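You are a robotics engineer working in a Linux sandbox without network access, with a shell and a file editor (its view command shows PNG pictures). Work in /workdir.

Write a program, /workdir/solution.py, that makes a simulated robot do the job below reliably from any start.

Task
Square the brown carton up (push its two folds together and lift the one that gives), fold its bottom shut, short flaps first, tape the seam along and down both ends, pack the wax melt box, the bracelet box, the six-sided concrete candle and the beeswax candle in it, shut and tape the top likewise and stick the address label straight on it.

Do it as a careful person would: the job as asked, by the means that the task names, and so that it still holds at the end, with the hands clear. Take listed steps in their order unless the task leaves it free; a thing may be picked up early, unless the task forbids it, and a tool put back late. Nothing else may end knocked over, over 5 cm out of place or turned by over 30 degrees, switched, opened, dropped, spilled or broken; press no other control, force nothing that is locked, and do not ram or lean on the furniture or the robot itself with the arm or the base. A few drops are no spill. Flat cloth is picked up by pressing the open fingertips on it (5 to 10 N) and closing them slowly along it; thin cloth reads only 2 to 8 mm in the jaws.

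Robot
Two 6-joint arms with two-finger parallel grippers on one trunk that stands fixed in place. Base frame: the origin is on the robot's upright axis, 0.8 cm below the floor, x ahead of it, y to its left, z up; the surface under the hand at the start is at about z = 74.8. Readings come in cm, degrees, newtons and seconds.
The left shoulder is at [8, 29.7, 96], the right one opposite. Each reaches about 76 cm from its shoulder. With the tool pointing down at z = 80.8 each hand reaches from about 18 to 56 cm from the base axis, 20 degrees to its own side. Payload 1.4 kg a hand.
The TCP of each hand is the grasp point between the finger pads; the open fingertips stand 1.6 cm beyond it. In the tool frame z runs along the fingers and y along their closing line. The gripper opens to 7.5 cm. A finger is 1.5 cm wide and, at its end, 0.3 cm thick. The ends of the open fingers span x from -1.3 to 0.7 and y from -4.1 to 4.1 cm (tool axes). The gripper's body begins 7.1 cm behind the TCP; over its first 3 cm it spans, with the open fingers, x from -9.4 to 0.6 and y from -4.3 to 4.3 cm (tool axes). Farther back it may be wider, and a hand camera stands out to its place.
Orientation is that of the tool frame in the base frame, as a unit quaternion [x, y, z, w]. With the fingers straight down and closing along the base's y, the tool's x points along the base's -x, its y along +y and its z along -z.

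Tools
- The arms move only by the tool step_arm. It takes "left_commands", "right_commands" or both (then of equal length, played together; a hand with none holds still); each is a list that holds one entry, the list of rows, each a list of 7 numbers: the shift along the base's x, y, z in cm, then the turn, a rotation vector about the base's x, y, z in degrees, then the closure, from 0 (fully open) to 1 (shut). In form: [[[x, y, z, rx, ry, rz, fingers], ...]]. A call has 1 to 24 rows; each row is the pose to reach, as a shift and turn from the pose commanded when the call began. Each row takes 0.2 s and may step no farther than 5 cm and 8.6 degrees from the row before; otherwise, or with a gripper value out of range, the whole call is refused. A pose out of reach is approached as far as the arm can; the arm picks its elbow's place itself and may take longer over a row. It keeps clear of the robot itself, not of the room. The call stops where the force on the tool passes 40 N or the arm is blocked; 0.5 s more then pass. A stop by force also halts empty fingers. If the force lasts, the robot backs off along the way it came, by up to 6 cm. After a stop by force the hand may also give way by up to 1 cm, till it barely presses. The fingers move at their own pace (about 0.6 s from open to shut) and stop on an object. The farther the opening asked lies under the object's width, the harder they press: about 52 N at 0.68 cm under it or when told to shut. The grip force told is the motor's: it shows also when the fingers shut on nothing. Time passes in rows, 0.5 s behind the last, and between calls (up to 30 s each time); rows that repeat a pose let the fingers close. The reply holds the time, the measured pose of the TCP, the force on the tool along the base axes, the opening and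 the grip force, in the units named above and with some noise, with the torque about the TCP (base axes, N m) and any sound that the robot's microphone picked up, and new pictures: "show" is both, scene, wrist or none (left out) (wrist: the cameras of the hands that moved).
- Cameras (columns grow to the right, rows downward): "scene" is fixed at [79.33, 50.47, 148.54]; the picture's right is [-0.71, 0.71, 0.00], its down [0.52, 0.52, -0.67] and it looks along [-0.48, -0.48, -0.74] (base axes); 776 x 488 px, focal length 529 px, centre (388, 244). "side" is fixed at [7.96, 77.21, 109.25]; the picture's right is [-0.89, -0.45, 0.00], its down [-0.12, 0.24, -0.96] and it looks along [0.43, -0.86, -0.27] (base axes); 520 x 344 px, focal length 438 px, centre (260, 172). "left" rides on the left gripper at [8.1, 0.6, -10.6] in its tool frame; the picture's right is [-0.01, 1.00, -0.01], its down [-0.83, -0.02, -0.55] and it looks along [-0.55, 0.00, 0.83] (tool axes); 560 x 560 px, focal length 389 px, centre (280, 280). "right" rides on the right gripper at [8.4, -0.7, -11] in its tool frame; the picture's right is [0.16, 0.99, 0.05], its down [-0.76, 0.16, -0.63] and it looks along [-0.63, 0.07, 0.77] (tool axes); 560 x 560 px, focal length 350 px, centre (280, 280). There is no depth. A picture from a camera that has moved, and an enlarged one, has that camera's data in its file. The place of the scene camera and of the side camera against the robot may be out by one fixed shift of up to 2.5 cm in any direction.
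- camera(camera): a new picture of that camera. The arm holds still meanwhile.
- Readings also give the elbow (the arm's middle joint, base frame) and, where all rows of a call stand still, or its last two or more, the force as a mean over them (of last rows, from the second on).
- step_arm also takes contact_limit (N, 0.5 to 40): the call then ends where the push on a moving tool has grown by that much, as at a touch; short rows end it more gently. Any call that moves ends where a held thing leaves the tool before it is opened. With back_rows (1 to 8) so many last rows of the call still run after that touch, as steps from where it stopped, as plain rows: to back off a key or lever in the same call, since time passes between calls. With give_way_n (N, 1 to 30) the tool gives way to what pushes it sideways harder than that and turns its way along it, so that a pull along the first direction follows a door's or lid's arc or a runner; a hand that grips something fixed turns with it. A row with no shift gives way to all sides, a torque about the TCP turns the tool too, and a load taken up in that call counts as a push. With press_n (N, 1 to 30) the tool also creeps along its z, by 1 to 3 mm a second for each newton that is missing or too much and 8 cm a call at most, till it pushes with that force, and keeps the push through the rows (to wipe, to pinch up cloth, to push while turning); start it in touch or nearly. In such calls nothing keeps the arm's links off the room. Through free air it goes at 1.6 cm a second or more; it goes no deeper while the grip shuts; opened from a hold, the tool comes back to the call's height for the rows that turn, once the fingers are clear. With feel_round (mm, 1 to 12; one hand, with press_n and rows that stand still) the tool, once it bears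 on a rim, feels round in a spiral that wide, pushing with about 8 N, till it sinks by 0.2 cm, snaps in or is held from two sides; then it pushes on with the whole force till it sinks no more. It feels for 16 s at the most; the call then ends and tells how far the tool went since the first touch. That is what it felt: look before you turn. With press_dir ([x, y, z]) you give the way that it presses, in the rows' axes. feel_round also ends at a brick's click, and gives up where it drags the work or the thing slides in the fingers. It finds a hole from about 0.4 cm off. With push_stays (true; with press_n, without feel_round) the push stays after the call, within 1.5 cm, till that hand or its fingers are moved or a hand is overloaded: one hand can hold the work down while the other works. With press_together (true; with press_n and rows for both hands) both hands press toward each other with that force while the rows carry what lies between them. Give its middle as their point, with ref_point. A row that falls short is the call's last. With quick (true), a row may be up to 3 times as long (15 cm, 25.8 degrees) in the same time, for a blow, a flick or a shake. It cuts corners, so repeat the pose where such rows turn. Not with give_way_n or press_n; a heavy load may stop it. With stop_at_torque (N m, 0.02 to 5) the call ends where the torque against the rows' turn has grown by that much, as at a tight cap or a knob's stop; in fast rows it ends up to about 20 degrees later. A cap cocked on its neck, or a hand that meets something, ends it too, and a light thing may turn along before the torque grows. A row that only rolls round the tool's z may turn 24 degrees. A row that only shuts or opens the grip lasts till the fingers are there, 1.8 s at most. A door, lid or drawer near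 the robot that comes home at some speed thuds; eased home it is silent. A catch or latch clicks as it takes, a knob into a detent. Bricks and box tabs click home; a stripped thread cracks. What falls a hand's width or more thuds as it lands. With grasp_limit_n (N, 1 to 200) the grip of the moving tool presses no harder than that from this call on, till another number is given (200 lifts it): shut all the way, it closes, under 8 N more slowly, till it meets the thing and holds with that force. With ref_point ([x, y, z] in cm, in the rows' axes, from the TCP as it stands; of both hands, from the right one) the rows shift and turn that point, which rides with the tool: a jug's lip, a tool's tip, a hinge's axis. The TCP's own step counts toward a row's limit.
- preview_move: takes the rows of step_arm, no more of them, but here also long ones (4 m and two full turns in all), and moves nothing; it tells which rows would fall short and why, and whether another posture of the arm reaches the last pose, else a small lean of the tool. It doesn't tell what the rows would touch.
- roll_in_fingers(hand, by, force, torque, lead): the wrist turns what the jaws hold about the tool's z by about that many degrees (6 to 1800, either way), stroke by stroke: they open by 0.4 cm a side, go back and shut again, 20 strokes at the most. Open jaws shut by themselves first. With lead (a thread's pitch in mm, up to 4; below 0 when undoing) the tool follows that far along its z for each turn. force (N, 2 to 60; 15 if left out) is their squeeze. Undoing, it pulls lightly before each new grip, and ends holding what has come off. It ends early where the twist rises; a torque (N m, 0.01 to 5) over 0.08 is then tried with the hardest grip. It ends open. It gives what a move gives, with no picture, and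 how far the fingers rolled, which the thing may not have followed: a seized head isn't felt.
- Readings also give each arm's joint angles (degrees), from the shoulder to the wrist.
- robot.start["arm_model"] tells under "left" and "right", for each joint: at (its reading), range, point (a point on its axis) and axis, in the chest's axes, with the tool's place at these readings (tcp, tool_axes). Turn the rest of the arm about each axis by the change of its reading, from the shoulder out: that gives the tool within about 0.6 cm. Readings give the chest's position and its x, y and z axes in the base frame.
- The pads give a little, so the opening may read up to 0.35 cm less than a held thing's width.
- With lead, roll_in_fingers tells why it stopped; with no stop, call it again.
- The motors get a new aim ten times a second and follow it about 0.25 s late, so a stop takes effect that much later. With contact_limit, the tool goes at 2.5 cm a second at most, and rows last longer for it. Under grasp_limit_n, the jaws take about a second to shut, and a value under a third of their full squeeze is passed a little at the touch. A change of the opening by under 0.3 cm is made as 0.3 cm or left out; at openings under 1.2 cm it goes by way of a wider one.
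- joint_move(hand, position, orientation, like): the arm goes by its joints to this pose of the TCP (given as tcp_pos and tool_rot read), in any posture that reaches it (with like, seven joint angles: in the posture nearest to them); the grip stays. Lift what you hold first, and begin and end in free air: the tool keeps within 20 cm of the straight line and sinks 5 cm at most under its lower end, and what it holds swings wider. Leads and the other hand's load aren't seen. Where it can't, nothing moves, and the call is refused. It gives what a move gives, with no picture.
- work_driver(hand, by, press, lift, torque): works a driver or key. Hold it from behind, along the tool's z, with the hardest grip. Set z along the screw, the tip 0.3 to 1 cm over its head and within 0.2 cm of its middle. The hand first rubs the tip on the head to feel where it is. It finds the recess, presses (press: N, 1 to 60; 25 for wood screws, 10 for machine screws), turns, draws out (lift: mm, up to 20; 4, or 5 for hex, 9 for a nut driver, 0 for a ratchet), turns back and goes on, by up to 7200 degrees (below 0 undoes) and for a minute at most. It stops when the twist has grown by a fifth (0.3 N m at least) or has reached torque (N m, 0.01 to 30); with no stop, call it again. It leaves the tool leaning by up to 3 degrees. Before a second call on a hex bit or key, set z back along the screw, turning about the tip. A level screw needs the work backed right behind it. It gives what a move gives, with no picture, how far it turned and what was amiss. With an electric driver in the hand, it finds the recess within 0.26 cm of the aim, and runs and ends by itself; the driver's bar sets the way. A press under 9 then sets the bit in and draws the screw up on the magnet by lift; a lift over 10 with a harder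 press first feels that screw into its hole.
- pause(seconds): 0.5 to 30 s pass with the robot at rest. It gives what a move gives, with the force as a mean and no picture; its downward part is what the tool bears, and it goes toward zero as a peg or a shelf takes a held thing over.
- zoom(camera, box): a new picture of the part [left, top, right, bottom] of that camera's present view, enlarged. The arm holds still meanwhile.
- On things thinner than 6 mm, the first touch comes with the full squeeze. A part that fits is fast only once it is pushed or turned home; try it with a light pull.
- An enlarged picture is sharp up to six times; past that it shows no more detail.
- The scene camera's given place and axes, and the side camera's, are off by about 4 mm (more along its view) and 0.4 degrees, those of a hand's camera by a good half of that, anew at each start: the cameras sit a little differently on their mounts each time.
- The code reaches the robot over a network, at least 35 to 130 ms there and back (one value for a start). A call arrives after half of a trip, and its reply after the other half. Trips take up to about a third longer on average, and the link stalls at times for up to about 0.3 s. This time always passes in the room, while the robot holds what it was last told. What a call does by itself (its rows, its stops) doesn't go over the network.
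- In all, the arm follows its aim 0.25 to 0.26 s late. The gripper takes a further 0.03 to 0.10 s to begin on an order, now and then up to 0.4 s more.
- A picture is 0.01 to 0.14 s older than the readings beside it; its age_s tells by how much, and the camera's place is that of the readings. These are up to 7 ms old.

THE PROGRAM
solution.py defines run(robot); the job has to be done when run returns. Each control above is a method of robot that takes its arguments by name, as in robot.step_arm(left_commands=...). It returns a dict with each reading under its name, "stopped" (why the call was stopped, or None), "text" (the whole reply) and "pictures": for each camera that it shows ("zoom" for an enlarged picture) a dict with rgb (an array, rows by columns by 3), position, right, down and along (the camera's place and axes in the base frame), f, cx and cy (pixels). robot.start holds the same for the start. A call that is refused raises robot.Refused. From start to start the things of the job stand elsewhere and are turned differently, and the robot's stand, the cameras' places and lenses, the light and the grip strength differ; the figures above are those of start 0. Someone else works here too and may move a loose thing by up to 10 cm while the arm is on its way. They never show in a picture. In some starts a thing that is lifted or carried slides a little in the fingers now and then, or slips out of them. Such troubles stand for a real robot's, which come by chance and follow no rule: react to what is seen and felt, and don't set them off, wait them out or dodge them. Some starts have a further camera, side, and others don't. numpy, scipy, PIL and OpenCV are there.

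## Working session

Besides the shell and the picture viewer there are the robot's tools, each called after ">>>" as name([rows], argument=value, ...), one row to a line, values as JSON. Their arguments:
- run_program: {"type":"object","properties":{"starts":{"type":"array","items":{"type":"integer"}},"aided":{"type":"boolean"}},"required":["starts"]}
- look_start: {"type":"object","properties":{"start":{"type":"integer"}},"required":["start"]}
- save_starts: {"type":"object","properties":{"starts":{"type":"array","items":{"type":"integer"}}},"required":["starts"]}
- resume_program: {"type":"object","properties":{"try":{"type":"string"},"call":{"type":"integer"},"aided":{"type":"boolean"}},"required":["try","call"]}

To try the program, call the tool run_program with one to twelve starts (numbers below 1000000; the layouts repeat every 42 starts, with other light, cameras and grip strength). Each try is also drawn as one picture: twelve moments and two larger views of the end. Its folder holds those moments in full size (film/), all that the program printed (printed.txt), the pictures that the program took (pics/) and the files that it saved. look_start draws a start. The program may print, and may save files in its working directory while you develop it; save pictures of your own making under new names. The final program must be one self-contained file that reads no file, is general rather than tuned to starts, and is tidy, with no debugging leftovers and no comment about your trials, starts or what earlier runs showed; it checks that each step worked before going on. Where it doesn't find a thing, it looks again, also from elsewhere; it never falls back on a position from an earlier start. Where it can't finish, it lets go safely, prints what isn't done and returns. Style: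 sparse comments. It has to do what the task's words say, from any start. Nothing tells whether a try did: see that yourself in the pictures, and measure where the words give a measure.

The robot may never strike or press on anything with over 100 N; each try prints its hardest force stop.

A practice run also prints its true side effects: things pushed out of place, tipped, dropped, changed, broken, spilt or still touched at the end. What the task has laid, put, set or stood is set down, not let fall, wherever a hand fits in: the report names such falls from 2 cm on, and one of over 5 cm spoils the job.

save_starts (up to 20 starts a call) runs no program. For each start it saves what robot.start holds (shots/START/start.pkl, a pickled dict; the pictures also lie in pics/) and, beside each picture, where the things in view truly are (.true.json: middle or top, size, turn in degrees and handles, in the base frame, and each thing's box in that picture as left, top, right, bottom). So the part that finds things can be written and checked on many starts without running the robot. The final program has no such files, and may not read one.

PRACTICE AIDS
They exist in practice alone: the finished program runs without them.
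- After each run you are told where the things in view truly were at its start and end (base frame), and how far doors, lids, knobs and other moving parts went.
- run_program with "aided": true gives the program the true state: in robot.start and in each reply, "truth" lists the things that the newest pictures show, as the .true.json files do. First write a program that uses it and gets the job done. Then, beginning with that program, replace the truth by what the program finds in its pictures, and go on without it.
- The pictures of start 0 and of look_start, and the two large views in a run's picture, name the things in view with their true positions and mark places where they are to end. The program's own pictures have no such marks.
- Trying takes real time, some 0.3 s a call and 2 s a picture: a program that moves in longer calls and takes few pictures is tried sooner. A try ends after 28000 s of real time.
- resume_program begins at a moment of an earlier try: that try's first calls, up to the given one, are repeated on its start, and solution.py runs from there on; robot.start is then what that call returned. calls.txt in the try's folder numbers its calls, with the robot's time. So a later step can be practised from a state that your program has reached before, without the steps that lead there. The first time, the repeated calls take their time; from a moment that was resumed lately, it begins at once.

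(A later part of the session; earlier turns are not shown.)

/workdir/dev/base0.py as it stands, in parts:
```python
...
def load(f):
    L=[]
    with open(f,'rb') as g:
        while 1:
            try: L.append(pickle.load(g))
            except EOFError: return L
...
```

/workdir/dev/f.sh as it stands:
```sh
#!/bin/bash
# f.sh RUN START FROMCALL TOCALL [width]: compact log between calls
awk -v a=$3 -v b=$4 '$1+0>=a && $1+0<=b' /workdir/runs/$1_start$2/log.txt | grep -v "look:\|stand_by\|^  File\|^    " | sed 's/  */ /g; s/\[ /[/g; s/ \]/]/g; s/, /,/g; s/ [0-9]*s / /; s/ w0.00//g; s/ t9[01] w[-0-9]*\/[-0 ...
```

```bash
cd /workdir && cat src/i_pack.py
```

```text
# ---------------------------------------------------------------- packing and labelling

FLOOR = 2 * BOARD
SPREAD_FLAP = ((12, 0, 5.5), (0, 0, 5.5), (-20, 2, 5.5), (-45, 4, 5.3), (-70, 5, 5), (-95, 6, 4.5), (-110, 7, 4.3))
LABEL_SPOT = vec(-1, -3.1, 0)


def canted(good, grasp, rotvec):
    """The grasp as it sets the good down on one edge, which keeps the wrist off the long flaps."""
    S = turn(rotvec)
    return grasp._replace(point=dot(S, grasp.point[..., None, :]) + good.width / 2 * sin(norm(rotvec, axis=-1))[..., None] * Z,
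                          R=S @ grasp.R)


def pinch_label(azimuth, dip, flip):
    """Level jaws on the free end of the label, at the corner that they come from."""
    z = toward(azimuth) * cos(dip)[..., None] - np.multiply.outer(sin(dip), Z)
    point = -5.6 * X - np.multiply.outer(np.clip(azimuth / 13, -2.6, 2.6), Y)
    return Aim(point, frame(z, np.multiply.outer(flip, Z)), by=ZERO)


def lay_label(azimuth, flip, top, height):
    """The label's far end comes to the carton first, and both its sides are level."""
    level = pinch_label(azimuth, 0 * azimuth, flip)
    return level._replace(point=level.point + LABEL_SPOT + np.multiply.outer(top + height, Z),
                          R=turn(np.multiply.outer(6.5 * height, Y)) @ level.R)


def press_label(top, R, x, z, down=0.):
    return Aim(LABEL_SPOT + vec(x, 0, top + z), R, 1, -down * Z)


class Packer(Taper):
    def packing_site(self):
        sites = self.sites(range(36, 52), range(-4, 13), range(40, 86, 5))
        aims = {arm: [push_short_flap(arm.side, TALL, *stage) for stage in ((-110, 0, 4.3, -1), (-85, 0, 9.5), (100, 0, 4.3))]
                for arm in self.rig.arms}
        aims[self.right] += [pinch_right_flap(TALL), above(pinch_right_flap(TALL), 5)]
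        aims[self.left] += [Aim(vec(5 * end, 0, z), leaning(-12, 90 + 90 * end, 90 + 90 * end)) for end in (-1, 1) for z in (2, 19)]
        cost = norm((sites - vec(44, 2, self.level, 45)) / vec(10, 10, 1, 30), axis=1)
        flared = seen_from_base(sites[:, None], Aim(FOOTPRINT * (1.7, 1, 0), np.eye(3))).point
        cost += sum(lack(norm(flared - good.x[:3], axis=-1).min(1), 7) for good in self.goods) / 3
        return self.choose_site(sites, cost, FOOTPRINT, aims)

    def open_top(self):
        """Bends the short flaps outward, which leaves room for the hand."""
        carton, arms = self.carton, self.rig.arms
        self.watch(*arms)
        self.carry(self.packing_site())

        def both(*stages):
            return {arm: [push_short_flap(arm.side, TALL, *stage, -1) for stage in stages] for arm in arms}

        for _ in range(3):
            for arm, (aim,) in both((9, 0, 10)).items():
                self.go(arm, carton.x, aim)
            self.play(carton.x, both(*SPREAD_FLAP), .7)
            self.rig.wait(6)
            self.play(carton.x, both((-80, 0, 4.5), (-40, 0, 6), (-20, 0, 10)), 1.5)
            carton.x[[NEAR_FLAP, FAR_FLAP]] = -60
            self.watch(*arms)
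            if carton.x[[NEAR_FLAP, FAR_FLAP]].max() < -45:
                return
        raise Failed('the top flaps do not stay open')

    def slot(self, good):
        """The boxes go on each other at the far end, the concrete candle to the near end, the tall one between."""
        lower, upper, concrete, _ = self.goods
        furthest = LONG / 2 - .7 - good.length / 2
        if good is lower:
            return vec(furthest, -.5, FLOOR)
        if good is upper:
            return vec(min(furthest, lower.packed[0]), lower.packed[1], FLOOR + lower.height)
        if good is concrete:
            return vec(-furthest, -1.8, FLOOR)
        return vec((concrete.packed[0] + lower.packed[0]) / 2 - 1.3, 1.5, FLOOR)

    def plan_packing(self, good):
        """A grasp, the grasp once the good is lifted, the cant to set it down with, and its slot."""
        arm, box, tall = self.left, good.period == 180, good.height > good.length
        if good.x[5]:
            return self.restage(good)
        tilts, alongs = grid(range(-25, 16, 5), np.linspace(0, .33, 4) * good.length if box else [0])
        rolls, cants = grid(range(0, 360, good.period), (0, -10, 10) if box else [0])
        up = grasp_on(good, *np.broadcast_arrays(tilts[:, None], rolls, cants, alongs[:, None]))
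        q = postures(arm, good.x, [up, above(up, 6)])
        picks = lack(margin(q).min(-1), 10) + lack(self.rig.gap(arm, q, 7, self.screens(good)).min(-1), 1) + abs(cants) / 20
        g, way, x, y, lean = grid(range(len(tilts)), np.add.outer((0, 180), [0] if box else (0, -10, 10)),
                                  np.linspace(-.9, .9, 7) if tall else (0, -.3), (0, -.5, .5, -1, 1),
                                  [0] if tall else (0, -6, 6, -11, 11))
        g = g.astype(int)
        k, ideal = picks.argmin(1)[g], self.slot(good)
        slots = np.c_[ideal + np.c_[x * np.sign(ideal[0]), y, 0 * x], way - rolls[k]]
        leans = lean[:, None] * toward(rolls[k])
        down = canted(good, grasp_on(good, tilts[g], rolls[k], 0, alongs[g]), leans)
        sites = self.carton.site_of(slots)
        q = postures(arm, sites, [above(down, height) for height in (0, 4, 8, 12)])
        cost = picks.min(1)[g] + abs(y) / 4 + alongs[g] / 10 + abs(tilts[g]) / 100 + abs(lean) / 25
        cost += 2 * lack(self.room_for(good, sites, dots(self.screens(good, self.carton))), 1.8) if tall else abs(x)
        best, flaw = self.rig.choose({arm: q}, cost, 1.3, opening=good.width + .6, shape=self.screens(good), alone=True)
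        g, k = g[best], k[best]
        log('pack', good.name, slots[best], 'flaw %.1f pick %.1f' % (flaw, picks[g, k]), margin(q[best]).round(), self.rig.gap(arm, q[best], good.width + .6, self.screens(good), True), tilts[g], alongs[g], cants[k], lean[best], self.room_for(good, sites[best], dots(self.screens(good, self.carton))).round(1))
        if picks[g, k] + flaw > 3 and not good.restaged:
            return self.restage(good)
        return (*(grasp_on(good, tilts[g], rolls[k], cant, alongs[g]) for cant in (cants[k], 0)), leans[best], slots[best])

    def follow_carton(self):
        for good in self.goods:
            if good.packed is not None:
                good.x[:4] = self.carton.site_of(good.packed)

    def pack_one(self, good):
        carton, arm = self.carton, self.left
        _, grasp, lean, slot = self.pick(good, lambda: self.plan_packing(good))
        for _ in range(3):
            before = carton.x
            self.go(arm, carton.site_of(slot), above(grasp, 12.5 - slot[2]), .7)
            self.watch()
            if norm((carton.x - before)[:2]) < 1:
                break
        grasp = canted(good, self.in_hand(good, grasp), lean)
        found = fit(standing_carton, carton.x, STANDING_SPREAD, [self.rig.view(arm)], .8, slack=.3)
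        log('refine', found.evidence, found.x - carton.x, miss(carton, found.x))
        if found.evidence > .35:
            carton.x = found.x
        self.follow_carton()
        self.lower_into_slot(good, grasp, slot)

    def lower_into_slot(self, good, grasp, slot):
        """The low goods are drawn up to the end walls, to leave room for the tall one."""
        carton, arm = self.carton, self.left
        site, hover, low = carton.site_of(slot), above(grasp, 11.5 - slot[2]), above(grasp, .25)
        self.play(site, {arm: [hover]})
        track = self.settle(arm, site, hover)
        self.play(track, {arm: [low]}, contact_limit=22)
        log('lag', (arm.point(PAD) - seen_from_base(site, low).point) @ spin(carton.x[3]))
        if (arm.point(PAD) - seen_from_base(site, low).point)[2] > .8:
            self.play(track, {arm: [hover]}, 1.5)
            raise Failed(f'the {good.name} does not get down to its place')
        tuck = np.r_[.5 * np.sign(slot[0]) * toward(carton.x[3]), 0] * (good.height < good.length)
        self.play(track + tuck, {arm: [low]})
        self.release(good, site + tuck, good.width + 1)
        good.packed = carton.slot_of(good.x)
        self.play(track, {arm: [hover]}, 1.5)
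        if not self.recognise(good, [self.rig.view(arm), self.rig.look(arm, good.middle, 30, 75)], 3):
            raise Failed(f'the {good.name} is not where it was set down')
        good.packed = carton.slot_of(good.x)
        log('packed', good.packed, slot)

    def pack(self):
        self.rig.stand_by(self.right)
        for good in self.goods:
            if good.packed is None:
                self.pack_one(good)
        self.things = [thing for thing in self.things if thing not in self.goods]

    def fold_top_short_flaps(self):
        self.watch(*self.rig.arms)
        self.clear_long_flaps()
        if not any(self.bend_short_flaps(angle, 8) > 48 for angle in (100, 106, 110)):
            raise Failed('the short flaps do not stay folded')

    def plan_label(self, top):
        """The grasp on the label, and the aim that lays it."""
        arm, carton = self.right, self.carton
        azimuth, dip, flip, height = grid(range(-50, 61, 5), (8, 12, 16, 22), (1, -1), (1.6, 2.2, 2.8, 3.4))
        grasp, lay = pinch_label(azimuth, dip, flip), lay_label(azimuth, flip, top, height)
        q = np.concatenate([postures(arm, self.feeder.x, [grasp, above(grasp, 0, 4), above(grasp, 8, 3)]),
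                            postures(arm, carton.x, [lay, above(lay, 0, 7), above(lay, 6)])], 1)
        gaps = self.rig.gap(arm, q, 1.2, carton.shape, True)
        cost = (abs(azimuth - 25) / 60 + abs(dip - 12) / 12 + abs(height - 2) / 2
                + lack(gaps[:, :3].min(1), 1.5) + lack(gaps[:, 3:].min(1), .7))
        best, flaw = self.rig.choose({arm: q}, cost, 1.5, opening=2, shape=self.obstacles(self.feeder, carton), alone=True)
        log('label', flaw, azimuth[best], dip[best], flip[best], height[best], margin(q[best]).round(), gaps[best])
        return one_of(grasp, best), one_of(lay, best)

    def plan_pressing(self, top):
        """How the left fingers get at the label while the right ones hold it."""
        tilt, azimuth, roll = grid(range(20, 66, 5), range(-140, -19, 10), range(-60, 61, 20))
        R = leaning(tilt, azimuth, azimuth + roll)
        q = postures(self.left, self.carton.x, [press_label(top, R, x, z) for x, z in ((3, 5), (0, 2), (0, 0))])
        best, flaw = self.rig.choose({self.left: q}, abs(tilt - 35) / 80 + abs(roll) / 120, 1.5, opening=0,
                                     shape=self.obstacles(self.carton))
        log('press', flaw, tilt[best], azimuth[best], roll[best], margin(q[best]).round())
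        return partial(press_label, top, R[best])

    def label(self):
        rig, feeder, left, right = self.rig, self.feeder, self.left, self.right
        self.find(right, feeder)
        top = rim_height(self.carton.x) + BOARD
        grasp, lay = self.plan_label(top)
        self.go(right, feeder.x, above(grasp, 0, 4)._replace(grip=closure(2)))
        track = self.settle(right, feeder.x, above(grasp, 0, 4))
        self.play(track, {right: [grasp]})
        rig.grip(right, 1, 20)
        self.play(track, {right: [above(grasp, 2, 1)]}, .5)
        self.play(track, {right: [above(grasp, 8, 3)]})
        right.carry(upright([cuboid(-4, 5.7, -3.8, 3.8, 4, 8)], feeder.x))
        self.watch(left)
        rig.stand_by(left)
        site = self.carton.x
        self.go(right, site, above(lay, 6), .6)
        track = self.settle(right, site, above(lay, 6))
        self.play(track, {right: [lay]}, .6)
        right.let_go()
        press = self.plan_pressing(top)
        self.go(left, site, press(3.4, 5))
        self.play(site, {left: [press(3.4, 0), press(3.4, 0, 9)]}, .7, rest=4)
        away = unit((lay.point - press(3.4, 0).point) * (X + Y))
        self.play(track, {right: [lay._replace(grip=.85)]}, rest=4)
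        self.play(track, {right: [lay._replace(point=lay.point + far * away - low * Z) for far, low in ((3.5, .7), (6.5, 0))]}, .6)
        self.play(site, {left: [press(3.4, 2), press(0, 2), press(0, 0), press(0, 0, 8)]}, .7)
        self.play(site, {left: [press(0, 2), press(-4, 2), press(-4, 0), press(-4, 0, 8), press(-4, 5)]}, .7)
        rig.stand_by(right)
        self.find_label()

    def find_label(self):
        """Where the label lies on the carton."""
        views = self.watch(*self.rig.arms)
        spot = self.carton.site_of(np.r_[LABEL_SPOT + (rim_height(self.carton.x) + BOARD) * Z, 0])
        found = best_fit(label_shape, search(label_shape, spot, 5, range(-24, 25, 8), views), (1, 1, 0, 5), views)
        log('stuck', found.evidence, (found.x[:3] - self.carton.x[:3]) @ spin(spot[3]), found.x[3] - spot[3])
        if found.evidence < SURE:
            raise Failed('the label is not on the carton')
        return found.x

    def smooth_label(self):
        site, arm = self.find_label(), self.left
        self.rig.stand_by(self.right)
        R = self.plan_pressing(site[2] - self.level)(0, 0).R
        spots = [vec(x, y, 0) for y in (1.8, -1.8) for x in np.sign(y) * vec(4.3, 0, -4.3)]
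        self.go(arm, site, Aim(spots[0] + 4 * Z, R, 1))
        self.play(site, {arm: [Aim(spot + up * Z, R, 1, -down * Z) for spot in spots
                               for up, down in ((1.5, 0), (0, 0), (0, 10), (0, 10), (0, 10), (1.5, 0))]})
        self.rig.stand_by(arm)
        if abs(site[3] - self.carton.x[3]) > 6:
            print('The label is not quite straight.')
```

```bash
cd /workdir && (dev/f.sh 082 26 40 75 200; echo ...; dev/f.sh 082 26 272 321 200) | sed -E 's/ C\[.*//' | cut -c1-180 | grep -v "watch\|side\|slack" | head -50; sed -n '/def make_room/,/def drag/p;/def sites/,/def carry(/p' src/g_carton.py | head -120
```

```text
42 calibrated [51.26 7.45 74.64 -106.19 2.1] 13 3.3227045233962498 [1. 0.6 0.9 1. 1. 0.7 1.1 0.9 1. 1.2 0.8 0.7 0.8]
42 rev 0.385458390849135 0.6447177589731291 [0.65 0.64 0.67 0.66 0.63 0.58 0.66 0.61 0.6 0.66 0.63 0.67 0.65]
42 calibrated [51.24 7.49 74.61 -106.18 2.1] 13 3.3677843904301676 [1. 0.6 1. 1. 1. 0.6 1. 0.9 1. 1.2 0.8 0.6 0.8]
42 table 0.7854351941140756 [33.92 -1.82 74.61 -3.33]
42 tape gun 0.74 [59.15 -25.23 77.51 3.37 0. 0. 1.] ERR(old)[-0.5 0.1 -0.1] 0
42 label 0.74 [53.12 -44.66 82.14 -15.03] ERR[-0.4 -0.1 -0.1] -0
42 beeswax candle 0.71 [46.94 46.65 74.61 1.59 0. 0. 1.03] ERR[-0.5 0.2 -0.3] -1 k0.97
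42 bracelet box 0.69 [58.21 34.22 74.61 9.74 0. 0. 0.94] ERR[-0.5 0.1 -0.2] -0 k0.98
42 wax melt box 0.67 [71.6 8.85 74.61 56.94 0. 0. 0.95] ERR[-0.8 -0.1 -0.1] -0 k1.00
42 concrete candle 0.67 [47.93 37.53 74.61 18.04 0. 0. 1.06] ERR[-0.5 0.1 -0.1] 0 k0.99
43 == 1 make_room
43 site [48. 2. 74.61 -100.] flaw 0.0 cost 1.7 [29. 26. 21. 13.] [51. 46. 21. 10. 18. 17.]
46 see tape gun 0.72 [59.11 -25.3 77.51 3.15 0. 0. 1.] ERR[-0.5 0. -0.1] 0
46 shift tape gun [66. -40. 77.51 300.] flaw 0.3 price 5.4 [26. 26. 36. 36.] 55.0 0.0
47 pick:1201 R[53.9 -27.7 80.6] F[5 1 -3] w5.00 m26
48 see tape gun 0.61 [59.3 -25.32 77.51 3.23 0. 0. 1.] ERR[-0.3 -0. -0.1] 0
48 see tape gun 0.67 [59.28 -25.36 77.51 3.1 0. 0. 1.] ERR[-0.3 -0.1 -0.1] 0
49 pick:1205 R[54.4 -27.7 75.6] F[-2 -1 4] w5.00 m26
50 take:1174 R[54.4 -27.7 75.6] F[-4 2 2] w2.17 m26
51 pick:1208 R[55. -27.6 82.2] F[0 0 -8] w2.17 m27
52 put:1237 R[62.6 -36.5 81.3] F[-11 -3 -3] w2.17 m31
54 inhand tape gun 0.58 [-0.2 -0.2 -0. 0.2 -0.6 -0.2] ERR[-0.5 0.5 0.2] -31
55 put:1239 R[62.5 -36.7 76.6] F[-8 -1 0] w2.17 m34
56 release:1185 R[63.1 -37.2 77.5] F[-1 1 1] w4.97 m34
57 put:1241 R[62.2 -37. 81.] F[4 0 -4] w4.97 m37
58 == 2 square
61 see carton 0.68 [51.32 7.5 74.61 -106.09 2.1] ERR[-0.5 0.1 -0.1] -0
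62 drag:1504 L[46.6 10.3 80.9] F[-8 2 0] m36
63 drag:1504 R[46.1 -9.7 80.7] F[3 2 -2] m33
64 drag:1505 L[46.6 10.2 76.7] F[-4 1 2] m44 R[45.8 -9.7 76.7] F[0 0 2] m40
65 drag:1507 L[46.7 10.2 75.8] F[0 0 6] m44 R[45.7 -9.7 75.7] F[-6 -4 6] m40
66 drag:1512 L[42.4 3.9 75.6] F[7 0 8] m44 R[45.2 -15.9 75.9] F[-4 3 7] m45
67 drag:1513 L[43.4 4.4 81.3] F[1 0 -3] m34 R[44.4 -15.5 81.3] F[0 0 -2] m35
73 see carton 0.69 [47.47 2.29 74.61 -96.18 2.1] ERR[-0.5 -0.1 -0.1] -0
74 break_open:1538 L[48.2 14.6 77.9] F[-9 0 2] m32
75 break_open:1538 R[44. -25.1 77.9] F[-7 2 2] w1.10 m24
...
272 carry:1700 R[47.2 -7.8 89.5] F[-2 1 3] w5.03 m53
273 take:1174 R[47.3 -7.7 89.4] F[-1 0 1] w0.30 m53
275 carry:1703 R[53.6 4.8 89.7] F[-11 -6 -2] w0.30 m26
276 carry:1705 R[53.6 4.7 89.6] F[10 5 3] w0.30 m26
277 release:1185 R[53.7 4.7 89.6] F[-2 -1 -2] w4.00 m26
278 carry:1707 R[52.4 2.6 95.5] F[-1 1 -4] w4.00 m23
284 open_top:2057 L[48.8 15.5 94.8] F[-9 2 -3] m22
285 open_top:2057 R[41.2 0.5 95.] F[0 -2 0] m3
287 open_top:2058 L[51.1 21.1 83.6] F[-3 2 6] m32 R[38.6 -4.9 83.8] F[-5 -4 6] m11
289 open_top:2060 L[51.2 20.1 94.7] F[-5 2 -4] m21 R[39.2 -3.9 94.7] F[-2 -4 -1] m10
295 == 10 pack
299 see wax melt box 0.65 [71.63 8.96 74.61 56.18 0. 0. 0.95] ERR[-0.8 0.1 -0.1] -1 k1.00
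299 pack wax melt box [5.72 -1. 0.7 0.] flaw 0.4 pick 98.5 [35. 35. 35. 29.] [0.85 1.35 1.27 1.7] -15.0 2.690119347449889 10.0 11.0 14.7
    def sites(self, xs, ys, yaws):
        return np.stack(grid(xs, ys, [self.level], yaws), -1)

    def drag_way(self, goal, fraction):
        """Where the flat carton is on its way to the goal: it moves off first and turns later."""
        start = self.carton.x
        yaw = start[3] + wrap(goal[..., 3] - start[3]) * fraction ** 1.5
        a, b = (x[..., :3] + SHORT / 2 * toward(x[..., 3]) for x in (start, goal))
        middle = b + (a - b) * (1 - fraction) ** 1.5
        return np.concatenate([middle - SHORT / 2 * toward(yaw), yaw[..., None]], -1)

    def swept(self, goal, fractions):
        x, y = grid(np.linspace(-LONG / 2, LONG / 2 + SHORT, 15), np.linspace(-1, 1, 11) * (TALL / 2 + FLAP))
        sheet = Aim(np.c_[x, y, 0 * x + 1], np.eye(3))
        return np.concatenate([seen_from_base(self.drag_way(goal, f)[..., None, :], sheet).point for f in fractions], -2)

    def make_room(self):
    def make_room(self):
        """Chooses where to square the carton, and moves what lies where it or the hands will go."""
        """Chooses where to square the carton, and moves what lies where it or the hands will go."""
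        now = self.carton.x[:4]
        now = self.carton.x[:4]
        sites = np.vstack([now, self.sites(range(36, 54, 2), range(-4, 21, 2), range(-110, -69, 10))])
        sites = np.vstack([now, self.sites(range(36, 54, 2), range(-4, 21, 2), range(-110, -69, 10))])
        cost = norm(wrap(sites - vec(43, 8, self.level, -90)) / vec(8, 8, 1, 25), axis=1) / 2 + .6 * (sites != now).any(1)
        cost = norm(wrap(sites - vec(43, 8, self.level, -90)) / vec(8, 8, 1, 25), axis=1) / 2 + .6 * (sites != now).any(1)
        aims = {self.left: [poke_fold(1, 0, 1.5, 0), *map(stop_fold, (100, 118, 135))],
        aims = {self.left: [poke_fold(1, 0, 1.5, 0), *map(stop_fold, (100, 118, 135))],
                self.right: [poke_fold(-1, 1, 1.5, 0), fork_fold(90), fork_fold(135)]}
                self.right: [poke_fold(-1, 1, 1.5, 0), fork_fold(90), fork_fold(135)]}
        aims[self.right] += [seen_from_base(vec(0, 0, 0, 180), aim) for aim in self.tube_pinch(90)]
        aims[self.right] += [seen_from_base(vec(0, 0, 0, 180), aim) for aim in self.tube_pinch(90)]
        self.goal = self.choose_site(sites, cost, dots([cuboid(-12, 27, -9, 13, 0, 0)]), aims, [*self.goods, self.gun])
        self.goal = self.choose_site(sites, cost, dots([cuboid(-12, 27, -9, 13, 0, 0)]), aims, [*self.goods, self.gun])
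        zone = [self.swept(self.goal, np.linspace(.4, 1, 4)), self.work_zone()]
        zone = [self.swept(self.goal, np.linspace(.4, 1, 4)), self.work_zone()]
        for arm, own in aims.items():
        for arm, own in aims.items():
            centres, radii = arm.balls(postures(arm, self.goal, own), 2)
            centres, radii = arm.balls(postures(arm, self.goal, own), 2)
            zone += [(centres + np.outer(radii, unit(out - Z))).reshape(-1, 3) for out in (X, Y, -X, -Y)]
            zone += [(centres + np.outer(radii, unit(out - Z))).reshape(-1, 3) for out in (X, Y, -X, -Y)]
        zone = np.vstack(zone)
        zone = np.vstack(zone)
        for item in [*sorted(self.goods, key=lambda good: norm(good.x[:3] - shoulder(1)) - 5 * good.height), self.gun]:
        for item in [*sorted(self.goods, key=lambda good: norm(good.x[:3] - shoulder(1)) - 5 * good.height), self.gun]:
            if self.room_for(item, item.x, zone) < 1 or item is self.gun and self.awkward(item, item.x) > 1.5:
            if self.room_for(item, item.x, zone) < 1 or item is self.gun and self.awkward(item, item.x) > 1.5:
                self.rig.stand_by(self.rig.other(self.arm_for(item)))
                self.rig.stand_by(self.rig.other(self.arm_for(item)))
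                self.set_aside(item, np.vstack([zone, self.swept(self.goal, (0, .2))]))
                self.set_aside(item, np.vstack([zone, self.swept(self.goal, (0, .2))]))


    def drag(self):
    def drag(self):
        """Slides the flat carton under two fingertips to where both hands reach its folds."""
        for _ in range(8):
            self.find(self.left, self.carton, 36)
            now = self.carton.x[:4]
            off = wrap(self.goal - now)
            if norm(off[:2]) < 2.2 and abs(off[3]) < 5:
                return
            way = [self.drag_way(self.goal, f) for f in np.linspace(0, min(1, 50 / (abs(off[3]) + 1)) ** .67, 5)]
            back = spin(-(now[3] + way[-1][3]) / 2)
            nearer = np.interp((now[:3] + SHORT / 2 * toward(now[3]))[0], (42, 52), (0, 4))
            aims = {}
            for arm in self.rig.arms:
                point = SHORT / 2 * X + back @ vec(-nearer, 10 * arm.side, 1.2)
                tilt = np.arange(8, 36, 3)
                R = back @ leaning(tilt, -30 * arm.side, 0)
                q = np.concatenate([postures(arm, site, [Aim(point, R)]) for site in way], 1)
                aims[arm] = Aim(point, R[np.argmin(lack(margin(q).min(1), 10) + tilt / 20)], 1)
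                self.go(arm, now, above(aims[arm], 5))
            self.play(now, {arm: [above(aim, .7)] for arm, aim in aims.items()}, 2)
            pressing = dict(press_n=4, press_dir=[0, 0, -1])
            self.rig.move({arm: [arm.order] for arm in aims}, rest=6, **pressing)
            paths = {}
            for arm, aim in aims.items():
                along = [seen_from_base(site, above(aim, .7)) for site in way]
                paths[arm] = [arm.to(b.point + 1.6 * unit(b.point - a.point), b.R) for a, b in zip(along, along[1:])]
            self.rig.move(paths, .7, **pressing)
            self.play(way[-1], {arm: [above(aim, 7)] for arm, aim in aims.items()}, 2)
            self.carton.x[:4] = way[-1]
            self.rig.stand_by(self.right)
        raise Failed('the flat carton does not slide into place')

    def break_open(self, attempt):
        """Pushes the flat carton's folds together at their creases and lifts the right one as it gives."""
        site, arms = self.carton.x, self.rig.arms
        openings, push = {self.left: 0, self.right: (1.1, .8, 1.45)[attempt % 3]}, min(24 + 3 * attempt, 31)
        tops = dict.fromkeys(arms, 0)

        def both(out, lift, *forces):
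            return {arm: [poke_fold(arm.side, openings[arm], out, tops[arm] + lift[arm is self.right], *forces)]
                    for arm in arms}

        def arc(*stages):
            paths = {arm: [] for arm in arms}
            for corner, force in stages:
                fold = right_fold(corner)
                (left,), (right,) = both(0, (0, 0), force, force * fold[2] / 30).values()
                paths[self.left].append(left)
                paths[self.right].append(right._replace(point=right.point + fold - right_fold(FLAT)))
            self.play(site, paths, .9, rest=2)

        for arm, (aim,) in both(1.3, (3, 3)).items():
            self.go(arm, site, aim)
        touching = both(1.3, (-.7, -.7))
        self.play(site, touching, rest=2)
        tops = {arm: arm.point(aim.by)[2] - self.level for arm, (aim,) in touching.items()}
        log('tops', vec([*tops.values()]))
        self.play(site, both(1.3, (.1, .1)))
        self.play(site, both(0, (0, 0), 9, 1.5), .5)
        self.play(site, both(0, (0, 1.5), 11, 1))
        span = norm(self.left.point() - self.right.point())
        self.play(site, both(0, (0, 1.5), push, 1), .6, rest=2)
        arc((14, .7 * push), (24, 11), (36, 9))
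        log('shrink', span - norm(self.left.point() - self.right.point()))
        if span - norm(self.left.point() - self.right.point()) > 1:
```

```bash
cd /workdir && cat src/a_geo.py | sed -n '60,148p'; python3 - <<'E'
import cv2,glob,numpy as np
a=cv2.imread('/workdir/runs/082_start26/pics/000_scene.png'); f=sorted(glob.glob('/workdir/runs/082_start26/film/*'))
print(f[-3:]); b=cv2.imread(f[-3]); cv2.imwrite('/tmp/o.png',np.hstack([a,cv2.resize(b,(776,488))]))
E
```

```text
def turn_of(R):
    return Rotation.from_matrix(R).as_rotvec(degrees=True)


def spin(angle):
    return turn(np.multiply.outer(angle, Z))


def frame(z, y):
    z, y = np.broadcast_arrays(unit(z), y)
    y = unit(y - z * dot(y, z)[..., None])
    return np.stack([np.cross(y, z), y, z], -1)


def leaning(tilt, direction, roll):
    """Fingers down, then swung by tilt toward direction; the camera trails the roll heading."""
    return turn(vec(tilt)[..., None] * toward(direction - 90)) @ spin(roll) @ frame(-Z, Y)


def grid(*axes):
    return [values.ravel() for values in np.meshgrid(*map(vec, axes))]


# ---------------------------------------------------------------- arm model

TIP = 1.6 * Z
UPPER_ARM, FOREARM, FOREARM_BEND = 26.4, np.hypot(24.5, 6), np.degrees(np.arctan2(6, 24.5))
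JOINT_LOW, JOINT_HIGH = vec(-110, -42, 28, -85, 5, -115), vec(100, 115, 152, 85, 175, 115)
JOINT_STIFFNESS = vec(280, 200, 200, 14, 14, 11) * np.radians(100)


def shoulder(side):
    return vec(6, 30 * side, 96)


def inverse(side, p, R):
    """Joint angles for one or many poses; beyond the arm's reach the elbow's angle goes on falling."""
    x, y, z, _ = np.broadcast_arrays(R[..., 0], R[..., 1], R[..., 2], p)
    wrist = p - 4.4 * x - 16.63 * z - shoulder(side)
    swing = heading(wrist)
    out, across = toward(swing), toward(swing + 90)
    pitch = (np.degrees(np.arctan2(dot(z, out), z[..., 2])) + 45) % 360 - 45
    up = np.cross(sin(pitch)[..., None] * out + cos(pitch)[..., None] * Z, across)
    reach, rise = dot(wrist, out) - 2 - 7.4 * sin(pitch), wrist[..., 2] - 7.4 * cos(pitch)
    straight = (reach ** 2 + rise ** 2 - UPPER_ARM ** 2 - FOREARM ** 2) / (2 * UPPER_ARM * FOREARM)
    bend = np.degrees(np.arccos(np.clip(straight, -1, 1))) - 30 * np.maximum(straight - 1, 0)
    lift = np.degrees(np.arctan2(reach, rise) - np.arctan2(FOREARM * sin(bend), UPPER_ARM + FOREARM * cos(bend)))
    elbow = bend + FOREARM_BEND
    return np.stack([-side * swing, lift, elbow, pitch - lift - elbow,
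                     90 + side * np.degrees(np.arcsin(np.clip(dot(z, across), -1, 1))),
                     -side * np.degrees(np.arctan2(dot(y, up), -dot(x, up)))], -1)


def margin(q):
    """How many degrees the joints stay from their ends."""
    return np.minimum(q - JOINT_LOW, JOINT_HIGH - q).min(-1)


def skeleton(side, q):
    """The TCP, the tool's orientation, and the wrist motor, knuckle, elbow and root of the arm."""
    out, across = toward(-side * q[..., 0]), toward(90 - side * q[..., 0])
    lift, bend, flex, yaw, roll = (q[..., i, None] for i in range(1, 6))
    pitch, yaw, roll = lift + bend + flex, side * (yaw - 90), -side * roll

    def along(angle):
        return sin(angle) * out + cos(angle) * Z

    root = shoulder(side) + 2 * out
    elbow = root + UPPER_ARM * along(lift)
    knuckle = elbow + FOREARM * along(lift + bend - FOREARM_BEND)
    wrist, up = knuckle + 7.4 * along(pitch), along(pitch - 90)
    z, level = along(pitch) * cos(yaw) + across * sin(yaw), across * cos(yaw) - along(pitch) * sin(yaw)
    x, y = level * sin(roll) - up * cos(roll), level * cos(roll) + up * sin(roll)
    return wrist + 4.4 * x + 16.63 * z, np.stack([x, y, z], -1), (wrist + 4.5 * up, knuckle, elbow, root)


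def hand_balls(opening):
    """Spheres (x, y, z, radius) in the tool frame that cover the fingers, body and camera."""
    balls = [(x, side * (opening / 2 + r), z, r)
             for side in (-1, 1)
             for z, back, r in ((1.3, -1.1, .25), (0, -2.1, .5), (-1.5, -3, .75), (-3, -4.4, 1), (-4.6, -7, 1.15))
             for x in np.linspace(back, .6 - r, 2 + int(-back / 2))]
    balls += [(x, y, -6.7, 1.5) for x in (-8.4, -5.9, -3.4, -.9)
              for y in np.linspace(-1, 1, 4) * max(2.7, opening / 2 + 1.2)]
    balls += [(-4.4, 0, z, 2.9) for z in (-10, -13, -16, -19)]
    balls += [(x, 0, -12, .6) for x in (0, 2, 4, 6)] + [(8.5, 0, -11.5, 1.9)]
    return vec(balls)
['/workdir/runs/082_start26/film/09_590s.png', '/workdir/runs/082_start26/film/10_774s.png', '/workdir/runs/082_start26/film/11_829s.png']
```

View /tmp/o.png

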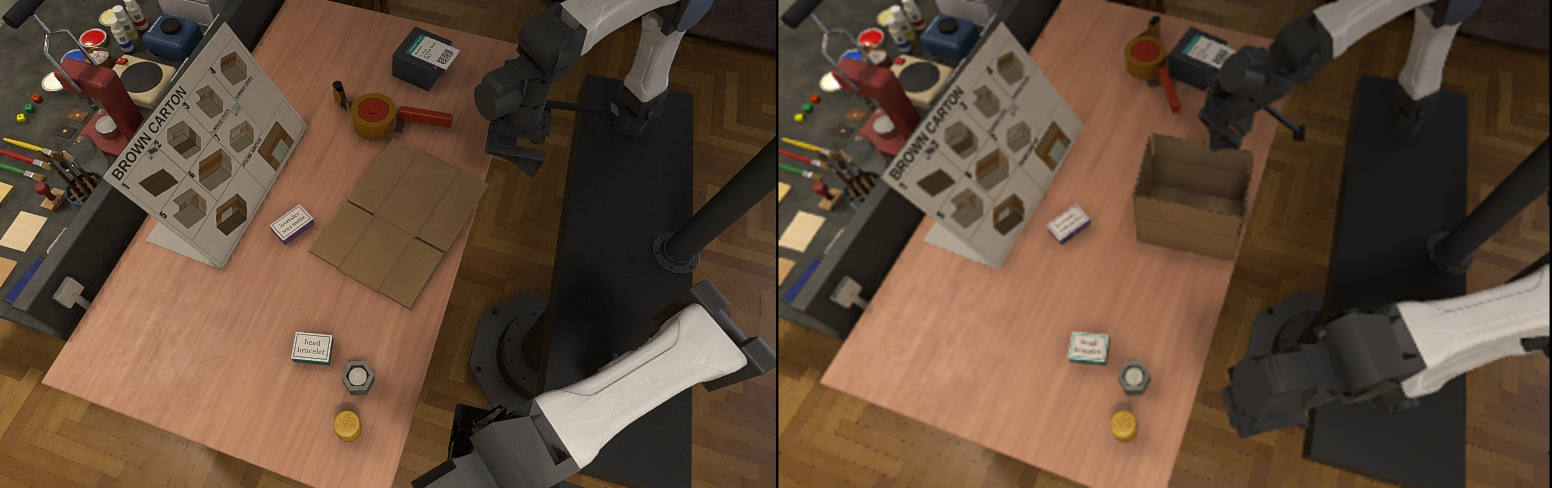

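```bash
cd /workdir && dev/f.sh 082 26 299 321 200 | sed -E 's/ C\[.*//' | cut -c1-170 | grep -v "watch"; for a in "31 405 450" "87 425 480" "88 50 108"; do echo "#$a"; dev/f.sh 082 $a 200 | sed -E 's/ C\[.*//' | cut -c1-170 | grep -v "watch" | head -32; done
```

```text
299 see wax melt box 0.65 [71.63 8.96 74.61 56.18 0. 0. 0.95] ERR[-0.8 0.1 -0.1] -1 k1.00
299 pack wax melt box [5.72 -1. 0.7 0.] flaw 0.4 pick 98.5 [35. 35. 35. 29.] [0.85 1.35 1.27 1.7] -15.0 2.690119347449889 10.0 11.0 14.7
302 see wax melt box 0.73 [71.78 9. 74.61 56.94 0. 0. 0.95] ERR[-0.6 0.1 -0.1] -0 k1.00
302 shift wax melt box [56. 46. 74.61 90.] flaw 90.9 price 0.5 [-36. -38. 32. 27.] 35.0 -10.0
302 coax 2.8911865826738756 0.0 0.25 50.0 -20.0 -30.0 -74.63983493928072
304 coax:1335 L[74.4 15.8 80.1] F[-10 3 2] m3
305 coax:1336 L[72.2 11.8 80.5] F[0 0 -5] m5
308 see wax melt box 0.74 [71.68 6.34 74.61 64.17 0. 0. 0.95] ERR[-0.2 0.5 -0.1] -1 k1.00
308 shift wax melt box [56. 46. 74.61 90.] flaw 127.2 price 0.5 [-45. -47. 7. -10.] 5.0 -10.0
308 coax 6.029397231530165 0.0 0.25 50.0 0.0 60.0 -83.98620515962742
308 !!TROUBLE the wax melt box is out of reach
317 see wax melt box 0.74 [71.35 6.12 74.61 64.87 0. 0. 0.95] ERR[-0.6 0.3 -0.1] -0 k1.00
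317 pack wax melt box [5.42 -0.5 0.7 180.] flaw 5.5 pick 124.2 [25. 25. 25. 23.] [-0.46 1.44 1.38 2.3] 5.0 0.0 -10.0 6.0 15.4
318 pick:1201 L[67.8 7.8 75.5] F[0 8 25] w6.95 m-3
319 see wax melt box 0.57 [71.84 6.36 74.61 64.61 0. 0. 0.95] ERR[-0.1 0.6 -0.1] -0 k1.00
319 see wax melt box 0.58 [71.67 6.28 74.61 64.87 0. 0. 0.95] ERR[-0.2 0.5 -0.1] -0 k1.00
320 pick:1205 !!STOP stopped in row 4 (left hand): the force on the tool passed its limit at 47 N 
320 !!TROUBLE stopped in row 4 (left hand): the force on the tool passed its limit at 47 N 
321 withdraw:2273 L[67.9 11. 77.2] F[14 -3 -3] w7.03 m1
#31 405 450
405 coax:1335 L[55.9 21.2 80.2] F[0 1 2] m25
406 coax:1336 L[51.6 22.8 80.6] F[0 -1 -4] m24
409 see concrete candle 0.61 [47.86 21.37 74.86 83.72 0. 0. 1.06] ERR[-0.2 0.7 -0.2] 1 k0.97
409 shift concrete candle [40. 30. 74.86 75.] flaw 13.6 price 0.1 [28. 28. 42. 31.] -15.0 0.0
409 coax 0.0008173788646718783 270.0 0.25 60.0 -60.0 90.0 -95.37907084920757
410 coax:1335 L[53.6 22.4 80.] F[-6 -1 2] m24
411 coax:1336 L[49.1 22.9 80.7] F[0 0 -4] m24
414 see concrete candle 0.6 [45.35 21.02 74.86 101.17 0. 0. 1.06] ERR[-0.2 0.6 -0.2] 0 k0.97
414 shift concrete candle [38. 28. 74.86 105.] flaw 12.2 price 0.1 [5. 5. 13. 13.] -5.0 0.0
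414 coax 1.3783598049026033 270.0 0.25 50.0 -40.0 90.0 -114.0335569815552
415 coax:1335 L[50.8 24. 80.1] F[0 -1 3] m38
416 coax:1336 L[46.2 22.9 80.8] F[0 0 -5] m27
419 see concrete candle 0.66 [44.68 19.69 74.86 101.24 0. 0. 1.06] ERR[-0.1 0.6 -0.2] 0 k0.97
419 shift concrete candle [38. 28. 74.86 105.] flaw 12.7 price 0.1 [5. 5. 16. 16.] -10.0 0.0
419 coax 3.271951945919593 270.0 0.25 60.0 -60.0 90.0 -116.15881511110618
419 !!TROUBLE the concrete candle is out of reach
428 see concrete candle 0.61 [44.59 19.58 74.86 159.2 0. 0. 1.06] ERR[-0.2 0.5 -0.2] -2 k0.97
428 pack concrete candle [-6.76 -1.3 0.7 -300.] flaw 0.3 pick 9.9 [13. 13. 13. 13.] [0.89 1.21 1.11 1.9] -20.0 0.0 0.0 -11.0 7.3
429 pick:1201 L[44.5 19. 83.1] F[-6 1 1] w7.20 m11
430 see concrete candle 0.0 [44.59 19.58 74.86 159.2 0. 0. 1.06] ERR[-0.2 0.5 -0.2] -2 k0.97
433 see concrete candle 0.67 [44.65 19.64 74.86 160.98 0. 0. 1.06] ERR[-0.2 0.5 -0.2] -0 k0.97
433 pack concrete candle [-6.76 -1.3 0.7 -300.] flaw 0.3 pick 9.2 [13. 13. 13. 13.] [0.89 1.21 1.11 1.9] -20.0 0.0 0.0 -11.0 7.3
434 pick:1201 L[44.3 19. 83.1] F[-5 -1 0] w7.20 m9
435 see concrete candle 0.62 [44.63 19.75 74.86 161.25 0. 0. 1.06] ERR[-0.2 0.6 -0.2] 0 k0.97
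436 pick:1205 L[44.6 19.2 77.8] F[0 1 3] w7.20 m9
437 take:1174 L[44.7 19.2 77.7] F[-1 -1 1] w5.40 m9
438 pick:1208 L[44.5 19.4 83.] F[0 1 -6] w5.40 m9
439 pack_one:2118 L[43.5 -2. 90.] F[-10 5 -4] w5.40 m10
441 pack_one:2118 L[43.1 -8.3 89.9] F[-7 4 -2] w5.40 m-0
443 inhand concrete candle 0.69 [-0.2 -0. 0. 0. -0.7 0.] ERR[0.1 0.3 0.4] -14 k0.97
444 refine 0.5756947996589941 [0.04 -0.04 0. 0.3 0.13 0.59 -4.2 -1.55 -1.55 0.] ERR[-0. 0.3 0.1] 0
445 lower_into_slot:2134 L[42.6 -8. 88.7] F[8 -4 -3] w5.40 m-1
#87 425 480
427 see concrete candle 0.64 [49.34 40.67 74.77 27.23 0. 0. 1.02] ERR[-0.6 0.4 -0.1] 1 k1.00
427 shift concrete candle [44. 34. 74.77 15.] flaw 0.0 price 0.1 [27. 16. 39. 29.] 0.0 0.0
428 pick:1201 L[49.3 40.8 82.8] F[-11 -3 -1] w7.11 m17
429 see concrete candle 0.68 [49.47 40.59 74.77 26.68 0. 0. 1.02] ERR[-0.4 0.3 -0.1] 1 k1.00
429 see concrete candle 0.72 [49.42 40.68 74.77 26.76 0. 0. 1.02] ERR[-0.5 0.4 -0.1] 1 k1.00
430 pick:1205 L[49.2 40.6 77.4] F[0 1 2] w7.11 m21
431 take:1174 L[49.4 40.6 77.3] F[-3 0 1] w5.13 m27
432 pick:1208 L[49.2 40.6 82.8] F[12 3 -2] w5.13 m16
433 put:1237 L[43.6 33.9 82.] F[9 1 -2] w5.13 m20
434 inhand concrete candle 0.7 [0.1 0. -0.2 0.1 -0.2 -0.1] ERR[-0.6 0.5 -0.3] -15 k1.00
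435 put:1239 L[43.5 34. 77.6] F[-1 0 1] w5.13 m39
436 release:1185 L[43.5 34. 77.5] F[1 -1 1] w7.13 m39
437 put:1241 L[43.5 33.9 82.5] F[0 0 -3] w7.13 m29
440 see wax melt box 0.54 [57.34 37.46 74.77 313.15 0. 0. 0.92] ERR[-2.7 3.5 -0.1] 2 k0.98
440 shift wax melt box [50. 42. 74.77 285.] flaw 5.0 price 0.7 [33. 27. 25. 25.] 20.0 0.0
440 coax 0.0 90.0 0.25 20.0 60.0 30.0 -304.87700977782794
441 coax:1335 L[60.3 42.5 80.4] F[-8 -1 1] m19
442 coax:1336 L[56.7 39.6 80.7] F[0 -1 -3] m23
445 see wax melt box 0.72 [59.71 34.46 74.77 403.67 0. 0. 0.92] ERR[-0.4 0.6 -0.1] 1 k0.98
445 shift wax melt box [52. 42. 74.77 75.] flaw 4.3 price 0.5 [27. 20. 46. 36.] 20.0 0.0
445 coax 7.994672062489434 270.0 -0.25 30.0 40.0 -60.0 -398.92331117773483
445 !!TROUBLE the wax melt box is out of reach
454 see wax melt box 0.52 [59.37 34.41 74.77 403. 0. 0. 0.92] ERR[-0.7 0.5 -0.1] 0 k0.98
454 pack wax melt box [5.82 0.5 0.7 180.] flaw 5.8 pick 4.1 [24. 24. 19. 11.] [-0.51 0.27 1.72 2.37] 15.0 0.0 -10.0 0.0 13.9
455 pick:1201 L[59.1 34.2 81.1] F[-12 -1 0] w6.90 m30
456 see wax melt box 0.72 [59.6 34.44 74.77 403.76 0. 0. 0.92] ERR[-0.5 0.5 -0.1] 1 k0.98
456 see wax melt box 0.68 [59.52 34.43 74.77 403.79 0. 0. 0.92] ERR[-0.6 0.5 -0.1] 1 k0.98
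457 pick:1205 L[59.6 34.5 75.8] F[-3 0 2] w6.90 m32
458 take:1174 L[59.5 34.3 75.5] F[10 2 2] w5.04 m35
459 pick:1208 L[59.5 34.4 81.1] F[0 0 -4] w5.04 m29
461 pack_one:2118 L[47.5 13.4 87.9] F[9 -4 0] w5.04 m6
463 inhand wax melt box 0.55 [0.1 -0. -0.4 0.5 0.2 -0.4] ERR[-0.7 0.1 -0.5] 26 k0.98
#88 50 108
50 == 1 make_room
50 site [44. 10. 73.13 -90.] flaw 0.0 cost 0.7 [46. 39. 39. 30.] [52. 46. 11. 11. 20. 19.]
53 see beeswax candle 0.68 [43.7 21.28 73.13 -0.94 0. 0. 1.02] ERR[-0. 0.2 -0.4] -9 k0.96
53 shift beeswax candle [30. 38. 73.13 15.] flaw 0.0 price 0.1 [18. 18. 18. 23.] -5.0 0.0
54 pick:1201 L[43.5 21.2 83.6] F[-1 0 2] w6.30 m18
55 see beeswax candle 0.58 [43.5 21.34 73.13 -1.8 0. 0. 1.02] ERR[-0.2 0.2 -0.4] -10 k0.96
55 see beeswax candle 0.64 [43.54 21.35 73.13 -1.82 0. 0. 1.02] ERR[-0.2 0.2 -0.4] -10 k0.96
56 pick:1205 L[43.4 21.2 78.1] F[-4 1 2] w6.30 m19
57 take:1174 L[43.4 21.2 78.] F[5 -1 2] w4.34 m19
58 pick:1208 L[43.6 21.1 83.7] F[0 0 -5] w4.34 m19
59 put:1237 L[29.9 37.6 83.] F[5 1 -2] w4.34 m21
60 inhand beeswax candle 0.44 [-0.1 0. -0.1 -0.1 0.4 -0.] ERR[-0.3 0.4 -0.3] 4 k0.96
61 put:1239 L[29.9 37.8 78.3] F[1 0 2] w4.34 m18
62 release:1185 L[30. 37.8 78.3] F[0 0 1] w6.35 m18
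63 put:1241 L[30.1 37.7 83.6] F[0 0 -4] w6.35 m23
66 see wax melt box 0.74 [56.02 17.43 73.13 36.92 0. 0. 1.] ERR[-0.1 0.1 -0.3] -1 k0.98
66 shift wax melt box [54. 42. 73.13 90.] flaw 0.0 price 0.0 [18. 10. 30. 21.] 10.0 0.0
67 pick:1201 L[56.1 17. 79.9] F[-13 2 -1] w7.25 m11
68 see wax melt box 0.79 [56.22 17.69 73.13 37.49 0. 0. 1.] ERR[0.1 0.4 -0.3] -1 k0.98
68 see wax melt box 0.8 [56.15 17.6 73.13 37.35 0. 0. 1.] ERR[0.1 0.3 -0.3] -1 k0.98
69 pick:1205 L[55.7 17. 75.5] F[2 0 20] w7.21 m14
70 take:1174 L[56.1 17.3 74.3] F[-12 4 2] m17
71 take:1176 L[55.8 17.4 74.1] F[5 -1 1] w7.24 m17
71 !!TROUBLE the wax melt box is not in the fingers
72 withdraw:2273 L[55.4 20. 82.6] F[2 -2 -3] w7.24 m12
72 site [42. 8. 73.13 -100.] flaw 0.0 cost 0.8 [38. 33. 26. 18.] [30. 45. 40. 16. 24. 23.]
75 see wax melt box 0.26 [68.04 29.12 73.13 87. 0. 0. 1.] ERR[8. 15.1 -1.6] 44 k0.98
107 !!TROUBLE the wax melt box was not found
107 site [42. 10. 73.13 -90.] flaw 0.0 cost 0.7 [50. 39. 39. 34.] [52. 46. 24. 10. 18. 17.]
```

```bash
cd /workdir && cat > dev/tr.py <<'E'
import sys,pickle
run,s,name,a,b=sys.argv[1:6]
f=open(f'/workdir/runs/{run}_start{s}/rec.pkl','rb'); last=None
while 1:
    try: n,tool,k,x=pickle.load(f)
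    except EOFError: break
    if int(a)<=n<=int(b):
        for t in x.get('truth',[]):
            if name in t['name'] and (t['centre'],t['yaw'],t['tilt'])!=last: last=(t['centre'],t['yaw'],t['tilt']); print(n,tool,*last)
E
python3 dev/tr.py 082 88 'wax melt' 60 76; echo; dev/f.sh 082 27 606 700 200 | sed -E 's/ B[0-9,-]+ T.*//' | cut -c1-170 | grep -v "watch" | head -36;  python3 dev/tr.py 082 27 'address' 606 700
```

```text
60 camera [56.1, 17.3, 74.7] -142.0 0
69 step_arm [60.7, 12.7, 74.7] -145.0 0
70 step_arm [58.7, 15.6, 76.0] -142.0 90
71 step_arm [60.5, 13.4, 76.3] -137.0 74
72 step_arm [60.0, 14.0, 76.0] -137.0 90

606 == 15 label
609 see label 0.68 [41.92 -47.2 82.03 -6.59] ERR[-2.7 0. 0.5] -1
609 label 0.044196926840467506 30.0 12.0 1.0 2.8 [10. 9. 9. 26. 19. 27.] [4. 3.17 4. 0.93 3.52 4.]
610 label:2193 R[33.8 -49.7 82.3] F[-1 1 3] w1.98 m9 C[46.5,6.5,79.5] y35
611 settle:1169 R[33.9 -49.7 82.4] F[-2 -2 -1] w1.98 m9 C[46.5,6.5,79.5] y35
612 label:2195 R[37.6 -48.2 82.2] F[-2 0 3] w1.98 m10 C[46.5,6.5,79.5] y35
613 label:2196 R[37.6 -48.2 82.1] F[-3 3 3] m10 C[46.5,6.5,79.5] y35
614 label:2197 R[36.8 -48.6 84.] F[2 1 -4] m9 C[46.5,6.5,79.5] y35
615 label:2198 R[35. -49.4 90.1] F[1 0 -5] m9 C[46.5,6.5,79.5] y35
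620 label:2203 R[46.8 -6. 94.2] F[-6 -1 3] m10 C[46.5,6.5,79.5] y35
621 settle:1169 R[47. -6. 94.3] F[-7 -1 3] m28 C[46.5,6.5,79.5] y35
622 label:2205 R[47.1 -5.9 88.3] F[-2 -2 4] m27 C[46.5,6.5,79.5] y35
622 press 0.02343887992562644 45.0 -120.0 0.0 [23. 38. 41.]
623 label:2208 L[52.3 0.2 91.] F[-11 4 -2] m21 C[46.5,6.5,79.5] y35
624 label:2209 L[52. -0. 85.4] F[3 2 16] m31 C[46.5,6.5,79.5] y35
625 label:2211 R[47.2 -5.9 88.3] F[-2 -1 4] w1.10 m27 C[46.5,6.5,79.5] y35
626 label:2212 R[43.3 -10.9 88.1] F[5 2 -6] w1.10 m15 C[46.5,6.5,79.5] y35
627 label:2213 L[49.3 -2.1 85.4] F[-7 5 12] m28 C[46.5,6.5,79.5] y35
629 label:2214 L[46.6 -4.6 90.4] F[4 -2 -2] m38 C[46.5,6.5,79.5] y35
635 stuck 0.3960047868912824 [4.94 -1.47 11.3] -0.1345701634841845
635 !!TROUBLE the label is not on the carton
643 see label 0.69 [42.34 -46.93 81.92 -6.6] ERR[-2.3 0.3 0.4] -1
643 label 0.04399215527344161 30.0 12.0 1.0 2.8 [10. 9. 9. 25. 19. 27.] [4. 2.9 3.82 0.93 3.52 4.]
644 label:2193 R[34.3 -49.5 82.7] F[-2 0 3] w2.00 m9 C[46.5,6.5,79.5] y35
645 settle:1169 R[34.3 -49.5 82.3] F[-1 4 3] w2.00 m9 C[46.5,6.5,79.5] y35
646 label:2195 R[38. -47.9 81.6] F[-2 -1 3] w2.00 m10 C[46.5,6.5,79.5] y35
647 label:2196 R[38. -47.9 81.6] F[-2 1 2] m10 C[46.5,6.5,79.5] y35
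648 label:2197 R[37.1 -48.4 83.4] F[2 0 -4] m9 C[46.5,6.5,79.5] y35
649 label:2198 R[35.3 -49.2 89.8] F[1 1 -3] m9 C[46.5,6.5,79.5] y35
654 label:2203 R[46.6 -6. 94.2] F[-5 -1 3] m10 C[46.5,6.5,79.5] y35
655 settle:1169 R[47. -6. 94.2] F[-7 -1 2] m28 C[46.5,6.5,79.5] y35
656 label:2205 R[47.1 -6.1 88.4] F[-1 0 3] m26 C[46.5,6.5,79.5] y35
656 press 0.0 35.0 -90.0 20.0 [28. 40. 43.]
657 label:2208 L[52.2 -0.2 91.] F[-11 5 -3] m26 C[46.5,6.5,79.5] y35
658 label:2209 L[51.9 -0.2 85.3] F[-7 4 14] m36 C[46.5,6.5,79.5] y35
659 label:2211 R[47.1 -6.1 88.4] F[1 0 3] w1.10 m26 C[46.5,6.5,79.5] y35
606 pause [44.6, -47.2, 81.5] -96.0 0
681 step_arm [44.6, -47.2, 81.7] -96.0 0
682 step_arm [43.3, -47.8, 82.0] -96.0 2
683 step_arm [39.2, -48.0, 88.3] -92.0 29
687 step_arm [39.2, -48.0, 88.3] -92.0 28
688 step_arm [50.4, -3.5, 91.8] -50.0 33
689 step_arm [50.7, -3.5, 91.9] -50.0 33
690 step_arm [51.0, -3.3, 87.0] -50.0 23
692 step_arm [51.0, -3.4, 87.0] -50.0 34
693 step_arm [51.0, -3.4, 86.8] -49.0 29
694 step_arm [46.6, -8.0, 86.6] -48.0 18
696 step_arm [46.7, -8.0, 86.8] -48.0 24
698 step_arm [46.3, -8.3, 84.8] -48.0 1
```

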